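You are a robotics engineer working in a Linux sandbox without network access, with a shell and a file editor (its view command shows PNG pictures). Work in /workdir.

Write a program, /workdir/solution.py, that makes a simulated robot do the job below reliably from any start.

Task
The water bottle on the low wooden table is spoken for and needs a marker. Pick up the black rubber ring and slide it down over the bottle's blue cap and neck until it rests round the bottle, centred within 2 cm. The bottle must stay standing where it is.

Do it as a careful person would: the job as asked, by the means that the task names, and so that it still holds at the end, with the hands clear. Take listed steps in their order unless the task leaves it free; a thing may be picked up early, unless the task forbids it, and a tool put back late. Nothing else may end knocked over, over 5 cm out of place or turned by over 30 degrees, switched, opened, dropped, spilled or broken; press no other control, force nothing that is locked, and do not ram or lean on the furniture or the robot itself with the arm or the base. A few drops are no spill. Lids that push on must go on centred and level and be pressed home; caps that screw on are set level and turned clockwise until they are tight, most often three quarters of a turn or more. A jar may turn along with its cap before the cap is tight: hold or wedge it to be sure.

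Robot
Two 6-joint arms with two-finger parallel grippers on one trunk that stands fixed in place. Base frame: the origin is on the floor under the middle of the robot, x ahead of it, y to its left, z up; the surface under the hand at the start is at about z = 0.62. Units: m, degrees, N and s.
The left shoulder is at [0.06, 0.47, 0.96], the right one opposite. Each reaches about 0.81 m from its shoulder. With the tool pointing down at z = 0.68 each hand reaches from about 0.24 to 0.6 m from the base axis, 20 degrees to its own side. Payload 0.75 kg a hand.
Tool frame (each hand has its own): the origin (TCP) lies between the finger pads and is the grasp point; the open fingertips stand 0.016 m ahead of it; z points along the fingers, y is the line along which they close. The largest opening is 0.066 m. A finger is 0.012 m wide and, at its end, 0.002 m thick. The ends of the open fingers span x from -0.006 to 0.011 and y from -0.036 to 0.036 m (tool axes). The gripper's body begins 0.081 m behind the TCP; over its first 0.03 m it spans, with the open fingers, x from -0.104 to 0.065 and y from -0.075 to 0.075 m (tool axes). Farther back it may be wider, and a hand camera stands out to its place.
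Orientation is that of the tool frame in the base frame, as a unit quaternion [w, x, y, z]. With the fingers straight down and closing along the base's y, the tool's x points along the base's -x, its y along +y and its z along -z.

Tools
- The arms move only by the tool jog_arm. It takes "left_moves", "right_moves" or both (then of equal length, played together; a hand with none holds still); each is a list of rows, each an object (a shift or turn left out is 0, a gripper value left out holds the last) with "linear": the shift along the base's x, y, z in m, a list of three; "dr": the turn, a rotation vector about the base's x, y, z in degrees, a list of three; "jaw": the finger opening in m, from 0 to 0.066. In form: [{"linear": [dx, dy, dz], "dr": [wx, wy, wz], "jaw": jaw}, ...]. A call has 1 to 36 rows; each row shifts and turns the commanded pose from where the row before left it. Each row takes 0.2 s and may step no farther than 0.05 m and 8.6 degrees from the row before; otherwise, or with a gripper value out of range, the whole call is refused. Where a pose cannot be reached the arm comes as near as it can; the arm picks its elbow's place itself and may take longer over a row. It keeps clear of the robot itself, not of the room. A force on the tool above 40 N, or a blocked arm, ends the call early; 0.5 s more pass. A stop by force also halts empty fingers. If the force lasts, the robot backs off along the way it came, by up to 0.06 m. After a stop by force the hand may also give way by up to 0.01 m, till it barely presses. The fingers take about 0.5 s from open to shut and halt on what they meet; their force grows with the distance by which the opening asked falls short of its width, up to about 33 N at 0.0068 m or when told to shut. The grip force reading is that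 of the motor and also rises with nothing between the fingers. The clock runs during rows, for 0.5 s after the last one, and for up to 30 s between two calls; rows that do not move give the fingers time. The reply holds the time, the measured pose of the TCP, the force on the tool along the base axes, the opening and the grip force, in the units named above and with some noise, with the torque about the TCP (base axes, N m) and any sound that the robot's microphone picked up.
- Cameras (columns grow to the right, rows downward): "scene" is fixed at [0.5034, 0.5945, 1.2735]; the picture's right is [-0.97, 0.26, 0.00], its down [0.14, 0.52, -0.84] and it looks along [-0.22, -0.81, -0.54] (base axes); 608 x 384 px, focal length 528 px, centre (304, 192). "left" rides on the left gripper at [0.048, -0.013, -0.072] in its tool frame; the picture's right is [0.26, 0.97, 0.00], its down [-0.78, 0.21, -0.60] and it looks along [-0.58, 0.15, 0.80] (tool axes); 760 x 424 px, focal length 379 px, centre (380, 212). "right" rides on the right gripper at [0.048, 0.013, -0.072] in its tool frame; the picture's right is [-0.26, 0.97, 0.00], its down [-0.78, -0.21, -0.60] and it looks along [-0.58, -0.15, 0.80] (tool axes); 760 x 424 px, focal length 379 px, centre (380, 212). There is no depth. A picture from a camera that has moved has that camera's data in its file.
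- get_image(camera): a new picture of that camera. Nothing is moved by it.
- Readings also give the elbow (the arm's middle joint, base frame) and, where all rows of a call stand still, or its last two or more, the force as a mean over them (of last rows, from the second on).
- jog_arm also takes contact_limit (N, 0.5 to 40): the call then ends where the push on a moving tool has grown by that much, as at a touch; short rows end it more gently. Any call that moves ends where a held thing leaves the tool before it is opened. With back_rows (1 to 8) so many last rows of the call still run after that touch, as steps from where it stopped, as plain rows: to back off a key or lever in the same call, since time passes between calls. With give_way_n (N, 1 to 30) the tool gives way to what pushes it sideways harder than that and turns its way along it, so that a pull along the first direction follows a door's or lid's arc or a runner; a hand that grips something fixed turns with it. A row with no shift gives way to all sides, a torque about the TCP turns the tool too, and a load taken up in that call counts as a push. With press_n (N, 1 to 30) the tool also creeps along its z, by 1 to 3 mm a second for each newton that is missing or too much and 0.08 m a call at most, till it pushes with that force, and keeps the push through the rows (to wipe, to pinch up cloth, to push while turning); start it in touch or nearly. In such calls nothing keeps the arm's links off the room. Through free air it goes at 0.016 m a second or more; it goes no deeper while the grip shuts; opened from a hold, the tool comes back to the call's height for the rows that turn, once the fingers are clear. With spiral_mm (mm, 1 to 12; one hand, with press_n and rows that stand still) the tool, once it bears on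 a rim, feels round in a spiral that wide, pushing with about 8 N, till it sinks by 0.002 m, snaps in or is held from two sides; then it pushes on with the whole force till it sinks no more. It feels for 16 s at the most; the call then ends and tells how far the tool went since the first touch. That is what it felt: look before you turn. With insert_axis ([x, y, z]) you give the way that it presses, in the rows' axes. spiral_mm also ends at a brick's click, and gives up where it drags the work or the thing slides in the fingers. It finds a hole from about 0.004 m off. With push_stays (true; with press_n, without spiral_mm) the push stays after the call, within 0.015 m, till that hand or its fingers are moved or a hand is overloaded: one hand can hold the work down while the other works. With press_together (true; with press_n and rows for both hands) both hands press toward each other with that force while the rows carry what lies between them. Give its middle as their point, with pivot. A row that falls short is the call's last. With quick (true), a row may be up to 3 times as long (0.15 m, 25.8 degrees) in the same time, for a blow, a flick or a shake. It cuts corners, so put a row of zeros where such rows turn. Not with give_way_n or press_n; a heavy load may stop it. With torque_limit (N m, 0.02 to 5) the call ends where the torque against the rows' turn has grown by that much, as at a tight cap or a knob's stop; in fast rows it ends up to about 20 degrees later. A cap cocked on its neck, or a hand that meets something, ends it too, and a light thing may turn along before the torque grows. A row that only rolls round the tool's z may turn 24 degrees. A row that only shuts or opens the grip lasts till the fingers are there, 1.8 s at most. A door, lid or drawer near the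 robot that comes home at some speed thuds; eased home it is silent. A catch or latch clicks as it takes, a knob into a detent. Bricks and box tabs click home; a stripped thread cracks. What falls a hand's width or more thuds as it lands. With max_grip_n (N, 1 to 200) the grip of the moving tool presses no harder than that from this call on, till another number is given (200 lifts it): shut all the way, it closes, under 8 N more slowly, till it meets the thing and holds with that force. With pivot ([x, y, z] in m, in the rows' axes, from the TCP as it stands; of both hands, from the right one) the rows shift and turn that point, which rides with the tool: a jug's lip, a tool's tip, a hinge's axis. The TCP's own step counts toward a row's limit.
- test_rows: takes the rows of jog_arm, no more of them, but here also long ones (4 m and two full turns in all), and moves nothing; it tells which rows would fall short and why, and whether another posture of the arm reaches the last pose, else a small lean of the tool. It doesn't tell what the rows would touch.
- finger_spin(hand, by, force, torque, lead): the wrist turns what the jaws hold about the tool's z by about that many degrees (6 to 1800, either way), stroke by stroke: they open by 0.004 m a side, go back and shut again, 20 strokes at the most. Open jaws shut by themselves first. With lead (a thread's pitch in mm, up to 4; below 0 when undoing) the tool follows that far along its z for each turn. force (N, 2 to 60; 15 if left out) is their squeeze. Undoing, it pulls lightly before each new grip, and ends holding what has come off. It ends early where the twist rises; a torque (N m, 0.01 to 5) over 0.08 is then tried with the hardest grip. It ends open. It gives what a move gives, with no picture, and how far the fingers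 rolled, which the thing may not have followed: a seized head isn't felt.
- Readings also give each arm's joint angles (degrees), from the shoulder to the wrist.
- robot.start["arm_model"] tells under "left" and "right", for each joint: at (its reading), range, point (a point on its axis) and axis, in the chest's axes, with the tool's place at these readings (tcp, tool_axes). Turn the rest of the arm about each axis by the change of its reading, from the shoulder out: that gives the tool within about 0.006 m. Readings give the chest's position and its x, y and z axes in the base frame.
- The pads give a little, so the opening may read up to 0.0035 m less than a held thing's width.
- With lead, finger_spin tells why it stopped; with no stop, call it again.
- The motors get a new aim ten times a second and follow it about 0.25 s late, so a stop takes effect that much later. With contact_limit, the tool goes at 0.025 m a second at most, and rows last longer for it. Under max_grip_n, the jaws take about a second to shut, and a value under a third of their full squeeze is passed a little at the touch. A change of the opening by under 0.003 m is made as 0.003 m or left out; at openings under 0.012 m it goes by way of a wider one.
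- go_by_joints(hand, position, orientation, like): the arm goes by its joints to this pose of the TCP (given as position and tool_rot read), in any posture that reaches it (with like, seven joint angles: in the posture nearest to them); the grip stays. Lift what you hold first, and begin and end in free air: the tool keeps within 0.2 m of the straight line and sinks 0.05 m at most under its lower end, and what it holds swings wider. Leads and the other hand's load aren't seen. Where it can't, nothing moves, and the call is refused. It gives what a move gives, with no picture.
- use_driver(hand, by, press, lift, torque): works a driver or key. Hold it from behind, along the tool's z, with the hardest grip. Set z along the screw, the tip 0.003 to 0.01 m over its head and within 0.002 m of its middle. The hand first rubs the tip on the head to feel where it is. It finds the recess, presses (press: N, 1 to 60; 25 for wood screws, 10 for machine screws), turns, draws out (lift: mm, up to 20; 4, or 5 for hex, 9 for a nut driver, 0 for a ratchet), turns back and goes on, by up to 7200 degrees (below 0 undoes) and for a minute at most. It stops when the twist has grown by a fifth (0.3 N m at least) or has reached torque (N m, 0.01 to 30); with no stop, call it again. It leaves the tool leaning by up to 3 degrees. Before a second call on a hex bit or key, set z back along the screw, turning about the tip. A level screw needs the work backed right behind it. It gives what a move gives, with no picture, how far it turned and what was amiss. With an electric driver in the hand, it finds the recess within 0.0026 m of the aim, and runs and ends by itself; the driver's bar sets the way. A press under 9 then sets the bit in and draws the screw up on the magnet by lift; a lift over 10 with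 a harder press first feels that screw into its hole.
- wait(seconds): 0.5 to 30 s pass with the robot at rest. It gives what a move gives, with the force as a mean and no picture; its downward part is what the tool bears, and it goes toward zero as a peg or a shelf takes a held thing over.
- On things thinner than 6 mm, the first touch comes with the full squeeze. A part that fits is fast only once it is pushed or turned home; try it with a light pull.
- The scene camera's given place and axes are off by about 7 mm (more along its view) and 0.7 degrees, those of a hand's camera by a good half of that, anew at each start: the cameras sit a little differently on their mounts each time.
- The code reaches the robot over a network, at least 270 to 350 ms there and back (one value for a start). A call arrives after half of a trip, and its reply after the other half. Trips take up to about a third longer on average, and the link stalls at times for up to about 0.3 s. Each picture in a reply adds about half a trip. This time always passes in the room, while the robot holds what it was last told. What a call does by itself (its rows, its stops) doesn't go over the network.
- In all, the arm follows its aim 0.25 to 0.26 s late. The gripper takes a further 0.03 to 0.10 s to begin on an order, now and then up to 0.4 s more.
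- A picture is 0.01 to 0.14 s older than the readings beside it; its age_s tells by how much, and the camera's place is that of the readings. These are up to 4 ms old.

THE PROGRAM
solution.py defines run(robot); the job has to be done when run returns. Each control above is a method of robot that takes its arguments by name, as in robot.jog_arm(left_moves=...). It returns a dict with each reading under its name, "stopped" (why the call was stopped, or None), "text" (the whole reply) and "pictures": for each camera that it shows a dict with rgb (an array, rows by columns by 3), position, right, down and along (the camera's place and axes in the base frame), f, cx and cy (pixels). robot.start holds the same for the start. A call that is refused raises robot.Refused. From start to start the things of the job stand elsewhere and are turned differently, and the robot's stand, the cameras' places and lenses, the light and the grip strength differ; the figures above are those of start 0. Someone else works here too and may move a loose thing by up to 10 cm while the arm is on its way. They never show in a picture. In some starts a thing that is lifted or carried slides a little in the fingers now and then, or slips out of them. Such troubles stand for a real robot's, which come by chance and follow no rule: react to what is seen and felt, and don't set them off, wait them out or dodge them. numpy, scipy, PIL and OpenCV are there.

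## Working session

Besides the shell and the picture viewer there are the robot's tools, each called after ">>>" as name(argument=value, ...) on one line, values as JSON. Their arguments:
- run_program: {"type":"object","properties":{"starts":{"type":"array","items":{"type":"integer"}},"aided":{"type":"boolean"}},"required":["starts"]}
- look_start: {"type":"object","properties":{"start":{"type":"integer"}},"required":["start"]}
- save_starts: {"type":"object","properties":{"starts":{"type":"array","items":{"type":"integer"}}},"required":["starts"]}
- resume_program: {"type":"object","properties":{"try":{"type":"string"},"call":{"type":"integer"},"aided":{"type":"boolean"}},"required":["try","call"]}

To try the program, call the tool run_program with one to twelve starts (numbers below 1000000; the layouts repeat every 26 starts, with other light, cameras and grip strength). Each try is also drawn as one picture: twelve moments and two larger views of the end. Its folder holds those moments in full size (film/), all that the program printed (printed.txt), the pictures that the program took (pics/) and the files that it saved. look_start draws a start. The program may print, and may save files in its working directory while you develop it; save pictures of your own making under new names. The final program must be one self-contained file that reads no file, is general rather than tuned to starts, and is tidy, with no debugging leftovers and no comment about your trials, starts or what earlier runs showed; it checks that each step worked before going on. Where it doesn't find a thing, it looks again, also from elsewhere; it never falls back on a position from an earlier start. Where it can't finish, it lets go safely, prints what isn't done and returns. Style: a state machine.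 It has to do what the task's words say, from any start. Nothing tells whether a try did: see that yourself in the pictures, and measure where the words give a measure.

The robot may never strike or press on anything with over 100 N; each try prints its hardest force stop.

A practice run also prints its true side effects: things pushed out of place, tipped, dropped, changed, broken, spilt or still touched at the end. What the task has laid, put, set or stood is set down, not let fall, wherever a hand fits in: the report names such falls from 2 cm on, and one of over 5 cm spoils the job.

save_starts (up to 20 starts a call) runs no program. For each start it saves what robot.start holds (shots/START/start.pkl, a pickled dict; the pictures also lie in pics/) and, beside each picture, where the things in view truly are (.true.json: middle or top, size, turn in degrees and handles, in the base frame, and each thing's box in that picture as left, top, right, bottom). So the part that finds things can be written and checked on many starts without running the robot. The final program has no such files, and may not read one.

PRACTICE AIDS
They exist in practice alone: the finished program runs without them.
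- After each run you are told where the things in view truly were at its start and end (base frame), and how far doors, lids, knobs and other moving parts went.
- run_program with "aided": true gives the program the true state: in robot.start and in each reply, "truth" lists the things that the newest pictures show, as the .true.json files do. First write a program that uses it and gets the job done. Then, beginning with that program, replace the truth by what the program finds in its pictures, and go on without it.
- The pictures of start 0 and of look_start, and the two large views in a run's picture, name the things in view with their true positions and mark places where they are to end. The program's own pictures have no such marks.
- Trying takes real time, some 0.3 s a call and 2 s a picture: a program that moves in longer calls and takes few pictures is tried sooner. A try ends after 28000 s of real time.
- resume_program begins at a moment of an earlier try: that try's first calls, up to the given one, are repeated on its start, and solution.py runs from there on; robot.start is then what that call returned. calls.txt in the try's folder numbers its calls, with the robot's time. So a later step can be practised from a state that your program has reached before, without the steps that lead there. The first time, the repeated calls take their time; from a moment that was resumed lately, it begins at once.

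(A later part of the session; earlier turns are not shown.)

```bash
cd /workdir && ls && wc -l src/* && cat src/a_base.py && cat src/d_arm.py
```

```text
dev
pics
runs
shots
solution.py
src
start0
   76 src/a_base.py
  276 src/b_see.py
  171 src/c_plan.py
  140 src/d_arm.py
  339 src/e_job.py
 1002 total
"""Put the black rubber ring on the water bottle, level and centred on its blue cap.

The job is a state machine (class Job). The scene camera tells roughly where the ring and the cap
are. All fine work is done from the hand camera, which sees fingertips, ring and cap in one picture,
so that the errors of the arm's readings drop out. Lengths are in m and angles in degrees.
"""
from collections import namedtuple

import cv2
import numpy as np
from scipy import ndimage
from scipy.optimize import least_squares
from scipy.spatial.transform import Rotation

UP = np.array([0.0, 0.0, 1.0])
TABLE_Z = 0.62

RING_RADIUS = 0.0154  # of the wall's centre line
RING_HALF = 0.0025  # half the wall's width and height
RING_CHAMFER = 0.0012
RING_Z = TABLE_Z + RING_HALF

CAP_Z = TABLE_Z + 0.225  # height of the cap's upper rim
CAP_TOP_RADIUS, CAP_SKIRT_RADIUS, CAP_HEIGHT, CAP_SIDES = 0.0143, 0.0153, 0.0077, 10
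SEAT_HEIGHT = 0.0043  # of the ring's middle over the rim, when the ring comes to bear

JAW_OPEN = 0.050
JAW_HOLD = 0.032  # holds the ring and leaves it nearly round
TIP = np.array([0.0025, 0.0, 0.016])  # middle of the fingertips' ends, tool axes
TIP_HALF_WIDTH = 0.005
TIP_CLEARANCE = 0.0003  # over the table, as the fingers close

TRAVEL_Z = CAP_Z + 0.055  # fingertip height at which the hand passes over the bottle
HOVER = np.array([0.015, 0.0, -0.06])  # from a thing to the fingertips at the first close look, tool axes


def unit(v):
    return v / np.linalg.norm(v, axis=-1, keepdims=True)


def turn(axis, degrees):
    """Rotation matrices about 'x', 'y' or 'z', one for each angle."""
    vector = np.multiply.outer(np.radians(degrees), np.eye(3)["xyz".index(axis)])
    return Rotation.from_rotvec(vector.reshape(-1, 3)).as_matrix().reshape(*np.shape(degrees), 3, 3)


def attitude(yaw, tilt):
    """Tool axes with the fingers down, their ends level, and tilted toward the heading yaw."""
    return turn("z", yaw) @ turn("y", 180.0 - np.asarray(tilt))


def angle_between(a, b):
    return np.degrees(np.arccos(np.clip(a @ b, -1, 1)))


def align(a, b):
    """The smallest rotation that takes direction a to direction b."""
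    return Rotation.align_vectors(b, a)[0].as_matrix()


def rotation_vector(start, end):
    """The turn from one set of axes to another."""
    return Rotation.from_matrix(end @ start.T).as_rotvec(degrees=True)


def across(v, normal):
    """The part of v at right angles to the normal."""
    return v - normal * (v @ normal)


def frame(normal, y):
    """Axes whose z is the normal and whose y is as near to y as can be."""
    y = unit(across(y, normal))
    return np.column_stack([np.cross(y, normal), y, normal])




# ------------------------------------------------------------------ moving an arm

class Setback(Exception):
    """A step did not work; the job goes back and tries again."""


class Arm:
    """An arm with its hand camera.

    Friction and weight hold each joint short of its aim, by one amount when it turns backward and by
    another when it turns forward. The aim leads the joint by that much, and the leads are learned.
    """

    LEADS = np.array([[-0.17, -1.8, -1.2, -0.3, 0.3, -0.3], [0.17, 0.55, -0.45, 0.3, 0.7, 0.3]])
    DEADBAND = np.array([0.02, 0.04, 0.05, 0.15, 0.04, 0.3])
    STILL = {"linear": [0.0, 0.0, 0.0]}

    def __init__(self, robot, side):
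        self.robot, self.side = robot, side
        self.linkage = Linkage(robot.start, side)
        self.leads = self.LEADS.copy()
        self.push = np.zeros(6)  # further lead, for a joint that has stuck
        self.tips = TIP  # tool axes, as the hand camera sees them
        self.read(robot.start)
        self.aim = self.q

    def read(self, reply):
        """Take the joint angles, refined by the finer reading of the position."""
        q = self.linkage.from_readings(reply[self.side + "_joint angles"])
        slopes = self.slopes(q, np.zeros(3))
        miss = reply[self.side + "_position"] - self.linkage.pose(q)[0]
        self.q = q + slopes.T @ np.linalg.solve(slopes @ slopes.T + 1e-6 * np.eye(3), miss)
        self.opening = reply[self.side + "_opening"]

    def slopes(self, q, point):
        """How far a point of the tool moves for a degree of each joint."""
        places = [tcp + axes @ point for tcp, axes in map(self.linkage.pose, q + 0.01 * np.eye(7, 6))]
        return (np.array(places[:6]) - places[6]).T / 0.01

    @property
    def axes(self):
        return self.linkage.pose(self.q)[1]

    def place(self, point):
        """Where a point that is given in the tool's axes is."""
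        tcp, axes = self.linkage.pose(self.q)
        return tcp + axes @ point

    def in_tool(self, place):
        tcp, axes = self.linkage.pose(self.q)
        return (place - tcp) @ axes

    def look(self):
        view = View(self.robot.get_image(camera=self.side)["pictures"][self.side])
        tcp = self.linkage.pose(self.q)[0]
        view.turn_about(tcp, self.linkage.sag_at(tcp))
        return view

    def learn_sag(self, view, upright):
        """Correct the hand's attitude, and the view, by a direction in the picture that is truly upright."""
        tcp = self.linkage.pose(self.q)[0]
        if angle_between(view.axes @ upright, UP) < 10:
            change, bearing = align(view.axes @ upright, UP), self.linkage.bearing(tcp)
            self.linkage.sag = turn("z", -bearing) @ change @ turn("z", bearing) @ self.linkage.sag
            view.turn_about(tcp, change)

    def jog(self, rows):
        for first in range(0, len(rows), 36):
            reply = self.robot.jog_arm(**{self.side + "_moves": rows[first:first + 36]})
            self.read(reply)
            if reply["stopped"]:
                self.aim = self.q
                raise Setback(f"the {self.side} arm was stopped: {reply['stopped']}")

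    def set_jaw(self, opening):
        self.jog([{"jaw": opening}] + [self.STILL] * 4)

    def follow(self, path, learn=True):
        """Lead the joints along a list of angles."""
        start = reached = self.q
        way, rows = np.zeros(6), []
        for q in np.clip(path, self.linkage.low, self.linkage.high):
            turns = np.abs(q - reached) > self.DEADBAND
            way, reached = np.where(turns, np.sign(q - reached), way), np.where(turns, q, reached)
            lead, push = np.where(way > 0, self.leads[1], self.leads[0]), self.push * (self.push * way > 0)
            aim = np.clip(np.where(way != 0, q + lead + push, self.aim), self.linkage.low, self.linkage.high)
            (tcp, axes), (next_tcp, next_axes) = map(self.linkage.pose_as_read, (self.aim, aim))
            shift, twist = next_tcp - tcp, rotation_vector(axes, next_axes)
            parts = 1 + int(max(np.linalg.norm(shift) / (0.045 if len(path) > 3 else 0.005), np.linalg.norm(twist) / 8))
            rows += [{"linear": (shift / parts).tolist(), "dr": (twist / parts).tolist()}] * parts
            self.aim = aim
        self.jog(rows + [self.STILL])
        if np.linalg.norm(self.linkage.pose(reached)[0] - self.linkage.pose(self.q)[0]) > 0.035:
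            self.aim = self.q
            raise Setback(f"the {self.side} arm fell short")
        stuck = (way != 0) & (way * (self.q - start) < 0.3 * np.abs(q - start)) & (len(path) <= 3)
        self.push = np.where(stuck & learn, push + np.clip(q - self.q, -0.3, 0.3), 0)
        if learn:
            other = 0.4 * (np.abs(reached - start) > 3)
            shares = [np.where(way == sign, 0.6, other * np.abs(way)) for sign in (-1, 1)]
            self.leads += np.clip(self.aim - self.q - lead, -1, 1) * shares * ~stuck

    def move(self, point, goal, axes, step=0.03):
        """Take a point of the tool to a goal in a straight line, while the tool turns to the given axes."""
        start, start_axes = self.place(point), self.axes
        end = self.linkage.joints(goal - axes @ point, axes)
        swing = (end[0] - end[5]) - (self.q[0] - self.q[5])
        rest = rotation_vector(turn("z", swing) @ start_axes, axes)
        count = 2 + int(1.5 * max(np.linalg.norm(goal - start) / step, (abs(swing) + np.linalg.norm(rest)) / 7))
        shares = 0.5 - 0.5 * np.cos(np.linspace(0, np.pi, count + 1)[1:, None])
        all_axes = (Rotation.from_rotvec(shares * rest, degrees=True).as_matrix()
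                    @ turn("z", shares[:, 0] * swing) @ start_axes)
        self.follow(self.linkage.joints(start + shares * (goal - start) - all_axes @ point, all_axes))

    def nudge(self, point, goal, axes, slack=0.0007, learn=True):
        """A short move by the joints that stick least. A height that is within the slack is left alone."""
        miss = goal - self.place(point)
        joints = [0, 4, 1] if abs(miss[2]) > slack else [0, 4]
        q = self.q.copy()
        q[joints] += np.linalg.solve(self.slopes(q, point)[:len(joints), joints], miss[:len(joints)])
        if np.linalg.norm(rotation_vector(self.linkage.pose(q)[1], axes)) < 2.5 and np.abs(q - self.q).max() < 3:
            self.follow([q], learn)
        else:
            self.move(point, goal, axes, step=0.015)

    def settle(self, point, goal, axes, tolerance, slack):
        """Nudge a point to a goal: sideways to within the tolerance, in height to within the slack."""
        for _ in range(10):
            miss = goal - self.place(point)
            if np.linalg.norm(miss[:2]) < tolerance and abs(miss[2]) < slack:
                return
            self.nudge(point, goal, axes, slack)

    def park(self):
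        """Stand high up at the arm's own side, out of the other arm's way and of the scene camera's view."""
        goal = np.array([0.31, 0.44 * self.linkage.outward, 1.0])
        if np.linalg.norm(self.place(TIP) - goal) > 0.03:
            self.move(TIP, goal, attitude(0, 0), step=0.04)
```

```bash
cd /workdir && cat src/e_job.py && cat dev/dbg.py && cat dev/build.sh
```

```text
# ------------------------------------------------------------------ the job

def grasp_point(tilt):
    """Where the ring's middle belongs in the grip, from the middle of the fingertips' ends, in tool axes."""
    lower_corner = np.array([np.sign(tilt) * TIP_HALF_WIDTH, 0.0, 0.0])
    inward = lower_corner[0] * max(1 - abs(tilt) / 35, 0)
    return lower_corner + np.array([inward, 0.0, RING_HALF - TIP_CLEARANCE]) @ attitude(0, tilt)


class Job:
    """Each state is a method that returns the next state. A Setback in any of them leads to recover."""

    MOST_SETBACKS = 12
    LOOKOUTS = [(side, np.array([x, outward * y, 0.98]))
                for x, y in ((0.36, 0.02), (0.36, 0.22), (0.46, 0.12), (0.40, 0.42))
                for side, outward in (("left", 1), ("right", -1))]

    def __init__(self, robot):
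        self.robot = robot
        self.arms = {side: Arm(robot, side) for side in ("left", "right")}
        self.arm = self.arms["left"]
        self.ring = self.cap = None  # rough places, from the survey
        self.offset = np.zeros(3)  # from the survey's places to those that the hand measures
        self.free_spots = []
        self.plan = None
        self.low_at = None  # spot and approach, while the hand is down at the table
        self.held = None  # the ring in the grip, in the camera's axes
        self.held_at = None  # its middle, in the tool's axes
        self.seat = None  # where its middle comes to rest on the cap, while the hand is there
        self.setbacks = 0

    def run(self):
        state = self.survey
        while state is not None:
            try:
                state = state()
            except (Setback, self.robot.Refused) as setback:
                print(f"Setback in {state.__name__}: {setback}")
                self.setbacks += 1
                if state == self.give_up:
                    return
                state = self.recover if self.setbacks <= self.MOST_SETBACKS else self.give_up

    # -- states

    def survey(self):
        """Find ring and cap, from further places if need be."""
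        self.ring = self.cap = None
        self.offset, views = np.zeros(3), []
        for view in self.outlooks():
            views.append(view)
            self.ring = find_ring(view) if self.ring is None else self.ring
            self.cap = find_cap(view) if self.cap is None else self.cap
            if self.ring is not None and self.cap is not None:
                self.free_spots = find_free_spots(views, self.ring)
                return self.choose
        print(f"The {'ring' if self.ring is None else 'bottle'} is nowhere to be seen on the table.")
        return self.give_up

    def choose(self):
        """Choose the arm and its attitudes."""
        linkages = {side: arm.linkage for side, arm in self.arms.items()}
        self.plan = make_plan(linkages, self.ring + self.offset, self.bottle(),
                              [spot + self.offset for spot in self.free_spots])
        if self.plan is None:
            print("No arm can take the ring to the cap without touching the bottle.")
            return self.give_up
        self.arm = self.arms[self.plan.side]
        return self.approach

    def approach(self):
        """Bring the open hand over the ring."""
        self.park_others()
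        self.arm.set_jaw(JAW_OPEN)
        self.go_down(self.ring + self.offset, self.plan.pick)
        self.measure_fingertips()
        ring = self.measure_ring_on_table(self.ring + self.offset)
        pick = self.plan.pick
        axes = attitude(pick.yaw, pick.tilt)
        tips = ring - axes @ (self.arm.tips + grasp_point(pick.tilt) - TIP)
        self.offset = tips - self.ring
        self.low_at = tips, pick
        if pose_margins(self.arm.linkage, tips, axes, self.bottle())[0] < 0.6:
            raise Setback("the ring is out of reach with this attitude")
        return lambda: self.close_in(ring)

    def close_in(self, ring):
        """Step by step, bring the fingertips down on either side of the ring."""
        arm, pick = self.arm, self.plan.pick
        axes, point = attitude(pick.yaw, pick.tilt), arm.tips + grasp_point(pick.tilt)
        way_up = axes @ HOVER / (axes @ HOVER)[2]
        last_steps = 0
        for _ in range(14):
            miss = arm.place(point) - ring
            gap, aside = miss[2], np.linalg.norm((miss - max(miss[2], 0) * way_up)[:2])
            if (gap < 0.0007 and aside < 0.0012) or (last_steps >= 3 and gap < 0.002 and aside < 0.002):
                return lambda: self.grip(ring)
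            if last_steps >= 6:
                break
            next_gap = max(0.42 * gap - 0.001, 0.0)
            if aside > 0.004 + 0.2 * gap:
                next_gap = max(next_gap, 0.009)
            last_steps += next_gap == 0
            arm.nudge(point, ring + next_gap * way_up, axes)
            ring = self.measure_ring_on_table(ring)
        raise Setback("the fingers did not get round the ring")

    def grip(self, ring):
        """Close the fingers. The ring still lies on the table, so its height tells how it is squashed."""
        self.arm.set_jaw(JAW_HOLD)
        view = self.arm.look()
        y_axis, squashes = self.closing_line(view), (0.08, 0.14)
        start = Fit(view.local(self.arm.place(self.arm.tips + grasp_point(self.plan.pick.tilt))), view.axes.T @ UP)
        fits = [fit_ring(view, start._replace(shape=squash), y_axis, tilt_stiffness=60) for squash in squashes]
        squash = np.interp(ring[2], [view.base(fit.centre)[2] for fit in fits], squashes)
        held = fit_ring(view, fits[0]._replace(shape=squash), y_axis, (4, 2), tilt_stiffness=60)
        if held.quality < 0.4 or np.linalg.norm(held.centre - start.centre) > 0.004:
            raise Setback("the ring is not between the fingertips")
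        self.held = held
        return self.lift

    def lift(self):
        """Raise the ring to travelling height."""
        self.go_up()
        self.measure_held_ring(self.arm.look())
        return self.carry if self.plan.spot is None else self.set_down

    def set_down(self):
        """Lay the ring on a free spot of the table, feeling for the table with the fingertips."""
        arm, put, spot = self.arm, self.plan.put, self.plan.spot
        axes = attitude(put.yaw, put.tilt)
        self.go_down(spot, put)
        self.measure_held_ring(arm.look())
        arm.move(self.held_at, spot + 0.025 * UP, axes, step=0.015)
        arm.nudge(self.held_at, spot + 0.015 * UP, axes)
        goal = arm.place(self.held_at)
        while goal[2] > spot[2] - 0.025 and arm.place(self.held_at)[2] - goal[2] < 0.0025:
            goal = goal - 0.002 * UP
            arm.nudge(self.held_at, goal, axes, learn=False)
        if goal[2] <= spot[2] - 0.025:
            raise Setback("there is no table under the ring")
        self.let_go()
        self.go_up()
        return self.survey

    def carry(self):
        """Take the ring over the bottle and find the cap in the hand's picture."""
        arm, put = self.arm, self.plan.put
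        self.cap = self.cap_in_scene()
        put = cap_approaches(arm.linkage, self.bottle(), np.array([put.tilt]))[0]
        if put.cost >= IMPOSSIBLE:
            return self.choose_spot
        axes = attitude(put.yaw, put.tilt)
        for x, y in ((0, 0), (0.06, 0), (-0.06, 0), (0, 0.06), (0, -0.06)):
            arm.move(arm.tips, put.top + [x, y, 0], axes)
            view = arm.look()
            self.measure_held_ring(view)
            expected = find_cap(view)
            for place in [self.bottle() + [x, y, 0]] + ([] if expected is None else [expected]):
                cap = locate_cap(view, place, self.closing_line(view), self.held)
                if cap.quality > 0.25 and abs(view.base(cap.centre)[2] - CAP_Z) < 0.025:
                    return lambda: self.lower(view, cap)
        raise Setback("the cap is not in the hand's picture")

    def lower(self, view, cap):
        """Step by step, bring the ring level and over the middle of the cap, just short of touching."""
        arm = self.arm
        for tries in range(16):
            clear = view.base(self.held.centre)[2] - view.base(cap.centre)[2] > 0.016
            if clear:
                arm.learn_sag(view, cap.normal)
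                axes = align(view.axes @ self.held.normal, UP) @ arm.axes
            self.seat = view.base(cap.centre) + SEAT_HEIGHT * UP
            miss = arm.place(self.held_at) - self.seat
            gap, aside = miss[2], np.linalg.norm(miss[:2])
            if gap < 0.0045 and aside < 0.0004 + 0.00005 * tries:
                return lambda: self.release(axes)
            next_gap = gap if aside > 0.002 + 0.5 * gap else 0.6 * gap - 0.001
            arm.nudge(self.held_at, self.seat + np.clip(next_gap, 0.003, 0.035) * UP, axes)
            view = arm.look()
            self.measure_held_ring(view, close_to_cap=gap < 0.03)
            expected = Fit(view.local(self.seat - SEAT_HEIGHT * UP), view.axes.T @ UP, cap.shape)
            if gap > 0.025:
                cap = locate_cap(view, view.base(expected.centre), self.closing_line(view), self.held)
            else:
                cap = fit_cap(view, expected, self.closing_line(view), self.held, (4, 2), 1e3, 30.0)
            if cap.quality < 0.12:
                if gap > 0.012:
                    raise Setback("the cap is not where it was")
                cap = expected
        raise Setback("the ring did not get over the middle of the cap")

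    def release(self, axes):
        """Slide the ring down until it bears on the cap, and open the fingers."""
        for gap in (0.001, -0.0008):
            self.arm.nudge(self.held_at, self.seat + gap * UP, axes, learn=gap > 0)
        self.let_go()
        return self.verify

    def verify(self):
        """With the fingers clear of it, see that the ring stays round the cap."""
        arm = self.arm
        arm.move(arm.tips, self.seat + 0.018 * UP, arm.axes, step=0.01)
        self.robot.wait(seconds=1.0)
        view = arm.look()
        ring = fit_ring(view, Fit(view.local(self.seat), view.axes.T @ UP), self.closing_line(view), (14, 8, 4, 2))
        miss = view.base(ring.centre) - self.seat
        if ring.quality < 0.35 or np.linalg.norm(miss) > 0.012:
            raise Setback("the ring is not on the cap")
        print(f"The ring rests on the cap's rim, {1000 * np.linalg.norm(miss[:2]):.0f} mm off the bottle's axis and "
              f"{angle_between(view.axes @ ring.normal, UP):.0f} degrees off level. Its hole is narrower than "
              "the cap, so it has not gone down the neck.")
        return self.withdraw

    def withdraw(self):
        self.go_up()
        self.arm.park()

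    def recover(self):
        """Go on with the ring if the hand still has it; else get clear and look for it anew."""
        if self.held is not None:
            self.measure_held_ring(self.arm.look())
            return self.lift
        self.arm.set_jaw(JAW_OPEN)
        self.go_up()
        if self.things_moved() or self.plan is None:
            return self.survey
        return self.choose

    def give_up(self):
        print("Not done: the ring is not on the bottle.")
        self.go_up()
        self.arm.park()

    # -- moving

    def park_others(self):
        for arm in self.arms.values():
            if arm is not self.arm:
                arm.park()

    def go_down(self, spot, approach):
        """Go over a spot and down to the hovering place, with an eye on the scene."""
        axes = attitude(approach.yaw, approach.tilt)
        hover = spot + axes @ HOVER
        for share in (0.0, 0.45, 1.0):
            self.arm.move(TIP, approach.top + share * (hover - approach.top), axes)
            self.low_at = spot, approach
            if self.things_moved():
                raise Setback("the ring or the bottle has moved")

    def go_up(self):
        """Rise to travelling height, from the table by the way that keeps farthest from the bottle."""
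        arm = self.arm
        if self.low_at is not None:
            spot, approach = self.low_at
            swing = np.array([approach.yaw - arm.linkage.bearing(spot)])
            self.cap = self.cap_in_scene()
            top = table_approaches(arm.linkage, spot, self.bottle(), swing, np.array([approach.tilt]))[0].top
            axes = attitude(approach.yaw, approach.tilt)
            hover = spot + axes @ HOVER
            if arm.place(TIP)[2] < hover[2] - 0.01:
                arm.move(TIP, hover, axes, step=0.015)
            arm.move(TIP, top, axes)
        elif arm.place(TIP)[2] < TRAVEL_Z - 0.01:
            arm.move(TIP, np.append(arm.place(TIP)[:2], TRAVEL_Z), arm.axes, step=0.015)
        self.low_at = self.seat = None

    def let_go(self):
        self.held = None
        self.arm.set_jaw(JAW_OPEN)

    # -- seeing

    def scene(self):
        return View(self.robot.get_image(camera="scene")["pictures"]["scene"])

    def outlooks(self):
        """Views of the table: the scene as it is, then with the arms away, then from the hands."""
        yield self.scene()
        for arm in self.arms.values():
            arm.park()
        yield self.scene()
        for side, place in self.LOOKOUTS:
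            self.arm = self.arms[side]
            self.park_others()
            self.arm.move(TIP, place, attitude(self.arm.linkage.bearing(place), 30), step=0.04)
            yield self.arm.look()

    def bottle(self):
        return self.cap + self.offset * [1, 1, 0]

    def cap_in_scene(self):
        cap = find_cap(self.scene())
        return self.cap if cap is None or np.linalg.norm(cap - self.cap) < 0.015 else cap

    def things_moved(self):
        view = self.scene()
        ring, cap = find_ring(view) if self.held is None else None, find_cap(view)
        return any(now is not None and np.linalg.norm(now - before) > 0.015
                   for now, before in ((ring, self.ring), (cap, self.cap)))

    def closing_line(self, view):
        return view.axes.T @ self.arm.axes[:, 1]

    def measure_fingertips(self):
        arm = self.arm
        view = arm.look()
        tips = locate_fingertips(view, arm.place(TIP), arm.axes, arm.opening)
        if tips.quality < 0.5:
            raise Setback("the fingertips are not clear in the picture")
        arm.tips = arm.in_tool(view.base(tips.centre))

    def measure_ring_on_table(self, expected):
        """The ring's middle, from the hand's picture. The ring also shows which way is up."""
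        view = self.arm.look()
        for place in (expected, find_ring(view, least_score=0.35)):
            if place is not None:
                start = Fit(view.local(place), view.axes.T @ UP)
                ring = fit_ring(view, start, self.closing_line(view), (14, 8, 4, 2), tilt_stiffness=20)
                miss = view.base(ring.centre) - expected
                if ring.quality > 0.5 and abs(miss[2]) < 0.025 and np.linalg.norm(miss) < 0.045:
                    self.arm.learn_sag(view, ring.normal)
                    return view.base(ring.centre)
        raise Setback("the ring is not where it was")

    def measure_held_ring(self, view, close_to_cap=False):
        """Follow the ring as it slides in the fingers."""
        ring = fit_ring(view, self.held, self.closing_line(view), (6, 3, 2), 1e3 if close_to_cap else 60)
        if ring.quality < 0.3 or np.linalg.norm(ring.centre - self.held.centre) > 0.008:
            self.held = None
            raise Setback("the ring has left the fingers")
        self.held, self.held_at = ring, self.arm.in_tool(view.base(ring.centre))


def run(robot):
    Job(robot).run()


# ---- development wrapper
np.set_printoptions(precision=2, suppress=True, linewidth=220)
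class _Spy:
    def __init__(s, r): s._r = r; s.last = dict(r.start); s.n = 0
    def __getattr__(s, k):
        a = getattr(s._r, k)
        if k in ('jog_arm', 'get_image', 'wait'):
            def f(**kw):
                r = a(**kw); s.n += 1; s.last.update(r); return r
            return f
        return a
def _tr():
    o = ''
    for t in SPY.last.get('truth', []):
        if 'ring' in t['name']: o += f" ring{t['centre']} t{t['tilt']}"
        if 'bottle' in t['name']: o += f" bot{t['centre'][:2]} t{t['tilt']}"
    return o
def _wrap(cls, name, after=None, before=None):
    f = getattr(cls, name) if cls else globals()[name]
    def g(*a, **k):
        if before: before(*a, **k)
        r = f(*a, **k)
        if after: after(r, *a, **k)
        return r
    g.__name__ = name
    setattr(cls, name, g) if cls else globals().__setitem__(name, g)
for _n in 'survey choose approach close_in grip lift set_down carry lower release verify withdraw recover give_up choose_spot reseat'.split():
    if hasattr(Job, _n): _wrap(Job, _n, before=lambda *a, _n=_n, **k: print(f'== {_n} #{SPY.n} t={SPY.last["clock"]}', _tr()))
def _fol(r, s, path, learn=True):
    q = path[-1]; e = s.linkage.pose(s.q)[0] - s.linkage.pose(q)[0]
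    print(f'   mv #{SPY.n} {s.side[0]} n{len(path)} to', s.place(TIP) * 1000, 'err', e * 1000, 'dq', s.q - q, 'lead', s.aim - s.q, 'F', SPY.last[s.side + '_ft_force'], f'm{s.linkage.margin(s.q):.1f}')
_wrap(Arm, 'follow', _fol)
def _fit(tag):
    def f(r, view, *a, **k): print(f'   {tag} #{SPY.n}', r.centre * 1000, 'base', view.base(r.centre) * 1000, 'n', np.degrees(view.axes @ r.normal)[:2], f'sh {r.shape:.3f} q {r.quality:.2f}', _tr())
    return f
_wrap(None, 'fit_ring', _fit('ring')); _wrap(None, 'locate_fingertips', _fit('tips'))
_lc, _fc, _inside = locate_cap, fit_cap, [False]
def locate_cap(view, *a, **k):
    _inside[0] = True; r = _lc(view, *a, **k); _inside[0] = False; _fit('CAP')(r, view); return r
def fit_cap(view, *a, **k):
    r = _fc(view, *a, **k)
    if not _inside[0]: _fit('cap')(r, view)
    return r
_wrap(None, 'make_plan', lambda r, L, ring, cap, *a, **k: print('   plan', ring * 1000, cap * 1000, r))
_wrap(Arm, 'learn_sag', lambda r, s, *a: print('      sag', Rotation.from_matrix(s.linkage.sag).as_rotvec(degrees=True)))
_wrap(Arm, 'set_jaw', lambda r, s, o: print('   jaw', o, s.opening, SPY.last[s.side + '_grasp_force'], _tr()))
def run(robot):
    global SPY
    SPY = _Spy(robot)
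    Job(SPY).run()
    print('end', SPY.n, SPY.last['clock'], _tr())
#!/bin/sh
cd /workdir
cat src/a_base.py src/b_see.py src/c_plan.py src/d_arm.py src/e_job.py > solution.py
[ "$1" = dev ] && cat dev/dbg.py >> solution.py
python3 -c "import solution" && rm -rf __pycache__
```

```bash
cd /workdir && cat src/b_see.py
```

```text
# ------------------------------------------------------------------ finding things in pictures

class View:
    """A picture with its camera. Points called local are in the camera's axes."""

    def __init__(self, picture):
        self.rgb = np.asarray(picture["rgb"], np.float32)
        self.origin = np.array(picture["position"], float)
        self.axes = Rotation.from_matrix(
            np.column_stack([picture["right"], picture["down"], picture["along"]])).as_matrix()
        self.focal = picture["f"]
        self.centre = np.array([picture["cx"], picture["cy"]]) - 0.5

    def turn_about(self, pivot, rotation):
        self.origin = pivot + rotation @ (self.origin - pivot)
        self.axes = rotation @ self.axes

    def local(self, points):
        return (points - self.origin) @ self.axes

    def base(self, local):
        return self.origin + local @ self.axes.T

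    def pixels(self, local):
        return local[..., :2] / np.maximum(local[..., 2:], 1e-3) * self.focal + self.centre

    def ray(self, pixel):
        return np.append((pixel - self.centre) / self.focal, 1.0)

    def on_level(self, pixel, z):
        """Where a pixel's ray meets the height z, or None."""
        way = self.axes @ self.ray(pixel)
        distance = (z - self.origin[2]) / way[2] if way[2] < 0 else -1
        return self.origin + distance * way if distance > 0 else None

    def sample(self, image, pixels):
        """An image's values at a grid of pixels, and which of these lie inside the picture."""
        inside = ((pixels >= 0) & (pixels <= np.array(image.shape[1::-1]) - 1)).all(-1)
        pixels = np.clip(pixels, -10, 1e4).astype(np.float32)
        return cv2.remap(image, pixels[..., 0], pixels[..., 1], cv2.INTER_CUBIC), inside


MAP_STEP = 0.0015
MAP = np.stack(np.meshgrid(np.arange(0.12, 0.78, MAP_STEP), np.arange(-0.6, 0.7, MAP_STEP), RING_Z,
                           indexing="ij"), -1)[:, :, 0]


def table_map(view):
    """The picture as seen straight down on the table, and which parts of that the camera sees."""
    return view.sample(view.rgb, view.pixels(view.local(MAP)))


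def find_ring(view, least_score=0.72):
    """The place on the table of a black circle of the ring's size, lighter inside and out, or None."""
    top, seen = table_map(view)
    light = np.where(seen, np.log(np.clip(top[..., 0], 0, 255) + 12), np.nan).astype(np.float32)
    darkest = cv2.erode(np.where(seen, light, 9), np.ones((3, 3), np.uint8))

    def shifted(image, radius, angle):
        offset = np.round(radius / MAP_STEP * np.array([np.cos(angle), np.sin(angle)])).astype(int)
        return np.roll(image, -offset, (0, 1))

    total, count = np.zeros(seen.shape), np.zeros(seen.shape)
    for angle in np.linspace(0, 2 * np.pi, 20, endpoint=False):
        around = np.minimum(shifted(light, 0.0235, angle), shifted(light, 0.006, angle))
        contrast = np.clip(around - shifted(darkest, RING_RADIUS, angle), -0.3, 0.9)
        total += np.nan_to_num(contrast)
        count += np.isfinite(contrast)
    score = ndimage.uniform_filter(total / np.maximum(count, 11), 3)
    best = np.unravel_index(score.argmax(), score.shape)
    return MAP[best].copy() if score[best] > least_score else None


def find_cap(view):
    """The place of the cap: a blue spot of its size at its height, with a pale neck below. Or None."""
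    red, green, blue = np.moveaxis(cv2.GaussianBlur(view.rgb, (0, 0), 0.8), -1, 0)
    mask = ndimage.binary_opening((blue - red > 0.25 * (blue + red) + 5) & (blue > 0.9 * green))
    labels, _ = ndimage.label(mask)
    found = []
    for number, box in enumerate(ndimage.find_objects(labels), 1):
        rows, columns = np.nonzero(labels[box] == number)
        pixel = np.array([columns.mean() + box[1].start, rows.mean() + box[0].start])
        place = view.on_level(pixel, CAP_Z - 0.002)
        if place is None or not (0.15 < place[0] < 0.8 and abs(place[1]) < 0.7):
            continue
        size = len(rows) / (np.pi * (CAP_TOP_RADIUS * view.focal / view.local(place)[2]) ** 2)
        body = place - np.linspace(0.03, 0.09, 7)[None, :, None] * UP
        colours, inside = view.sample(view.rgb, view.pixels(view.local(body)))
        pale = (colours[..., 2] > 0.8 * colours[..., 0]) & (colours.min(-1) > 70)
        if 0.3 < size < 1.8:
            found.append((abs(np.log(size)) + 1.5 * (inside & ~pale).mean(), place))
    misfit, place = min(found, key=lambda option: option[0], default=(np.inf, None))
    return np.array([place[0], place[1], CAP_Z]) if misfit < 1.4 else None


def find_free_spots(views, ring):
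    """Spots between the two arms that some picture shows to be bare table for 6 cm around."""
    free = np.zeros(MAP.shape[:2], bool)
    from_ring = np.linalg.norm(MAP - ring, axis=-1)
    for view in views:
        top, seen = table_map(view)
        beside_ring = seen & (from_ring > 0.035) & (from_ring < 0.06)
        if beside_ring.any():
            tone = np.log(np.clip(cv2.blur(top, (3, 3)), 0, 255) + 10)
            tone -= np.median(tone[beside_ring], 0)
            wood = seen & (np.abs(tone.mean(-1)) < 0.45) & (np.abs(tone[..., 0] - tone[..., 1]) < 0.11)
            wood &= np.abs(tone[..., 0] - tone[..., 2]) < 0.3
            free |= ndimage.distance_transform_edt(wood | (from_ring < 0.035)) * MAP_STEP > 0.06
    free &= (np.abs(MAP[..., 1]) < 0.3) & (MAP[..., 0] > 0.25) & (MAP[..., 0] < 0.52) & (from_ring > 0.04)
    return list(MAP[::14, ::14][free[::14, ::14]])


# ------------------------------------------------------------------ measuring ring, cap and fingertips

# A fitted thing, in the camera's axes. Quality is the share of its outline that the picture bears out.
Fit = namedtuple("Fit", "centre normal shape quality", defaults=(0.0, 0.0))

RING_SECTION = np.array([(a * r, b * h) for a in (-1, 1) for b in (-1, 1) for r, h in
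                         ((RING_HALF, RING_HALF - RING_CHAMFER), (RING_HALF - RING_CHAMFER, RING_HALF))])
RING_SPOKES = np.linspace(0, 2 * np.pi, 80, endpoint=False)
FINGER_EDGES = np.array([[(0.0099, 0.0127, -0.025), (0.005, 0.0016, 0)], [(0.005, 0, 0), (-0.005, 0, 0)],
                         [(-0.005, 0, 0), (-0.0138, 0.0023, -0.025)]])  # from the middle of a finger's end
EDGE_STEP, EDGE_SIDE = 0.25, 8  # pixels between samples across an edge; samples to either side of it


def outward_normals(tangents, points):
    normals = unit(tangents[:, ::-1] * [1, -1])
    return normals * np.sign(((points - points.mean(0)) * normals).sum())


def ring_outline(view, centre, axes, squash):
    """Pixels of the ring's outer and inner edge, and their normals, which point away from the rubber."""
    spokes = np.column_stack([np.cos(RING_SPOKES), np.sin(RING_SPOKES) * (1 - squash)]) @ axes[:, :2].T
    middle = view.pixels(centre + RING_RADIUS * spokes)
    normals = outward_normals(np.roll(middle, -1, 0) - np.roll(middle, 1, 0), middle)
    corners = view.pixels(centre + spokes[:, None] * (RING_RADIUS + RING_SECTION[:, :1])
                          + RING_SECTION[:, 1:] * axes[:, 2])
    reach, each = (corners * normals[:, None]).sum(2), np.arange(len(spokes))
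    return np.r_[corners[each, reach.argmax(1)], corners[each, reach.argmin(1)]], np.r_[normals, -normals]


def cap_outline(view, centre, axes, phase):
    """Pixels of the cap's upper rim, then of its lower rim, with their outward normals."""
    angles = phase + np.arange(CAP_SIDES + 1) * 2 * np.pi / CAP_SIDES
    spokes = np.column_stack([np.cos(angles), np.sin(angles)]) @ axes[:, :2].T
    side, share = np.repeat(np.arange(CAP_SIDES), 6), np.tile(np.linspace(0.12, 0.88, 6), CAP_SIDES)[:, None]
    points, normals = [], []
    for radius, depth in ((CAP_TOP_RADIUS, 0), (CAP_SKIRT_RADIUS, CAP_HEIGHT)):
        corners = view.pixels(centre - depth * axes[:, 2] + radius * spokes)
        tangents = corners[side + 1] - corners[side]
        points.append(corners[side] + share * tangents)
        normals.append(outward_normals(tangents, points[-1]))
    return np.concatenate(points), np.concatenate(normals)


def finger_outline(view, centre, axes, opening):
    """Pixels of the edges of both fingers near their ends, with their outward normals."""
    points, normals = [], []
    for side in (-1, 1):
        for start, end in view.pixels(centre + ((FINGER_EDGES + [0, opening / 2, 0]) * [1, side, 1]) @ axes.T):
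            points.append(np.linspace(start, end, 16)[2:-2])
            normals.append(np.tile(side * unit((end - start)[::-1] * [-1, 1]), (12, 1)))
    return np.concatenate(points), np.concatenate(normals)


def grid(*steps):
    return np.stack(np.meshgrid(*steps), -1).reshape(-1, len(steps))


def best_centre(view, image, centre, points, normals, shifts):
    """Of an outline's shifted centres, the one at which the image rises most from inside to outside."""
    centres = centre + shifts
    scales = (centre[2] / centres[:, 2])[:, None, None]
    moved = view.pixels(centres)[:, None] + scales * (points - view.pixels(centre))
    (outer, seen), (inner, _) = (view.sample(image, moved + k * normals) for k in (3, -3))
    return centres[(np.clip(outer - inner, -0.2, 0.5) * seen).sum(1).argmax()]


def nearest_edges(view, image, points, normals, reach, strength):
    """The strongest edge along each normal: its pixel, its strength, and the values before and behind it."""
    steps = np.arange(-reach - EDGE_SIDE * EDGE_STEP, reach + EDGE_SIDE * EDGE_STEP + 0.01, EDGE_STEP)
    values, inside = view.sample(image, points[:, None] + steps[:, None] * normals[:, None])
    score = strength(np.gradient(values, EDGE_STEP, axis=1))
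    each, at = np.arange(len(points)), score[:, EDGE_SIDE:-EDGE_SIDE].argmax(1) + EDGE_SIDE
    before, peak, after = (score[each, at + k] for k in (-2, 0, 2))
    finer = np.clip((before - after) / np.minimum(before - 2 * peak + after, -1e-6), -2, 2) * EDGE_STEP
    edges = points + (steps[at] + finer)[:, None] * normals
    return edges, peak * inside.all(1), values[each, at - EDGE_SIDE], values[each, at + EDGE_SIDE]


def fit_outline(outline, edges_of, start, y_axis, reaches, stiffness):
    """Fit a centre, a normal and one shape number to edges, searching ever closer to the outline.

    Stiffness says how firmly the normal and the shape number keep to their starting values.
    """
    axes = frame(start.normal, y_axis)

    def tilted(x):
        return axes @ Rotation.from_rotvec([x[3], x[4], 0]).as_matrix()

    def misfit(x):
        gaps = ((outline(x[:3], tilted(x), x[5])[0] - edges) * normals).sum(1) + x[6]
        gaps = gaps[usable] / np.sqrt(1 + np.abs(gaps[usable]) / max(0.4, reach / 8))
        return np.r_[gaps, stiffness[0] * x[3:5], stiffness[1] * (x[5] - start.shape), stiffness[2] * x[6]]

    x = np.r_[start.centre, 0, 0, start.shape, 0]
    for reach in reaches:
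        points, normals = outline(x[:3], tilted(x), x[5])
        edges, usable = edges_of(points, normals, reach)
        if usable.sum() < 12:
            return start._replace(quality=0.0)
        x = least_squares(misfit, x, x_scale=[0.001] * 3 + [0.02] * 3 + [0.5], max_nfev=15).x
    borne_out = (np.abs(misfit(x)[:usable.sum()]) < 0.55).sum() / len(usable)
    return Fit(x[:3], tilted(x)[:, 2], x[5], borne_out)


def fit_ring(view, start, y_axis, reaches=(8, 4, 2), tilt_stiffness=2.0, squash_stiffness=1e4):
    """Measure the ring. Its shape number is the share by which it is squashed along y_axis."""
    image = cv2.GaussianBlur(view.rgb.max(2), (0, 0), 0.6)

    def edges_of(points, normals, reach):
        edges, peak, rubber, beyond = nearest_edges(view, image, points, normals, reach, lambda slope: slope)
        return edges, (peak > 8) & (rubber < 110) & (beyond > 1.3 * rubber + 25)

    return fit_outline(lambda *pose: ring_outline(view, *pose), edges_of, start, y_axis, reaches,
                       (tilt_stiffness, squash_stiffness, 1.0))


def fit_cap(view, start, y_axis, ring, reaches=(4, 2), tilt_stiffness=30.0, phase_stiffness=1.0):
    """Measure the cap where the ring does not hide it. Its shape number is the turn of its corners."""
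    image = cv2.GaussianBlur(view.rgb, (0, 0), 0.6)
    upper = np.arange(12 * CAP_SIDES) < 6 * CAP_SIDES
    hidden = np.zeros(image.shape[:2], np.uint8)
    rubber = ring_outline(view, ring.centre, frame(ring.normal, y_axis), ring.shape)[0]
    cv2.fillPoly(hidden, [np.round(edge).astype(np.int32) for edge in np.split(rubber, 2)], 1)
    hidden = cv2.dilate(hidden, np.ones((7, 7), np.uint8)).astype(np.float32)

    def strength(slope):
        right_way = np.where(upper[:, None], slope[..., 2] < slope[..., 0], slope.sum(2) > 0)
        return np.linalg.norm(slope, axis=2) * right_way

    def edges_of(points, normals, reach):
        edges, peak, within, beyond = nearest_edges(view, image, points, normals, reach, strength)
        skirt_shows = ((points - np.roll(points, len(points) // 2, 0)) * normals).sum(1) > 1.5
        usable = np.where(upper, within[:, 2] > within[:, 0] + 12, skirt_shows & (beyond[:, 0] > 80))
        return edges, usable & (peak > 6) & (view.sample(hidden, edges[None])[0][0] < 0.5)

    return fit_outline(lambda *pose: cap_outline(view, *pose), edges_of, start, y_axis, reaches,
                       (tilt_stiffness, phase_stiffness, 30.0))


def locate_cap(view, expected, y_axis, ring):
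    """Search for the cap around the place where it is expected, and measure it."""
    red, _, blue = np.moveaxis(cv2.GaussianBlur(view.rgb, (0, 0), 1.5), -1, 0)
    not_blue = -np.clip((blue - red) / (blue + red + 40), 0, 1)
    centre, normal, steps = view.local(expected), view.axes.T @ UP, np.linspace(-0.04, 0.04, 55)
    points, normals = (part[:6 * CAP_SIDES] for part in cap_outline(view, centre, frame(normal, y_axis), 0))
    centre = best_centre(view, not_blue, centre, points, normals, grid(steps, steps, [-0.012, 0, 0.012]) @ view.axes)
    fits = [fit_cap(view, Fit(centre, normal, phase), y_axis, ring, (6, 4, 2))
            for phase in np.arange(3) * 2 * np.pi / (3 * CAP_SIDES)]
    return max(fits, key=lambda fit: fit.quality)


def locate_fingertips(view, expected, axes, opening):
    """Search for the middle of the open fingertips' ends, and measure it."""
    image = cv2.GaussianBlur(view.rgb.max(2), (0, 0), 0.6)
    centre, axes, steps = view.local(expected), view.axes.T @ axes, np.linspace(-0.016, 0.016, 25)
    centre = best_centre(view, np.log(image + 10), centre, *finger_outline(view, centre, axes, opening),
                         grid(steps, steps, steps))

    def edges_of(points, normals, reach):
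        edges, peak = nearest_edges(view, image, points, normals, reach, lambda slope: slope)[:2]
        return edges, peak > 6

    return fit_outline(lambda *pose: finger_outline(view, *pose), edges_of, Fit(centre, axes[:, 2], opening),
                       axes[:, 1], (5, 2), (60.0, 1e6, 30.0))
```

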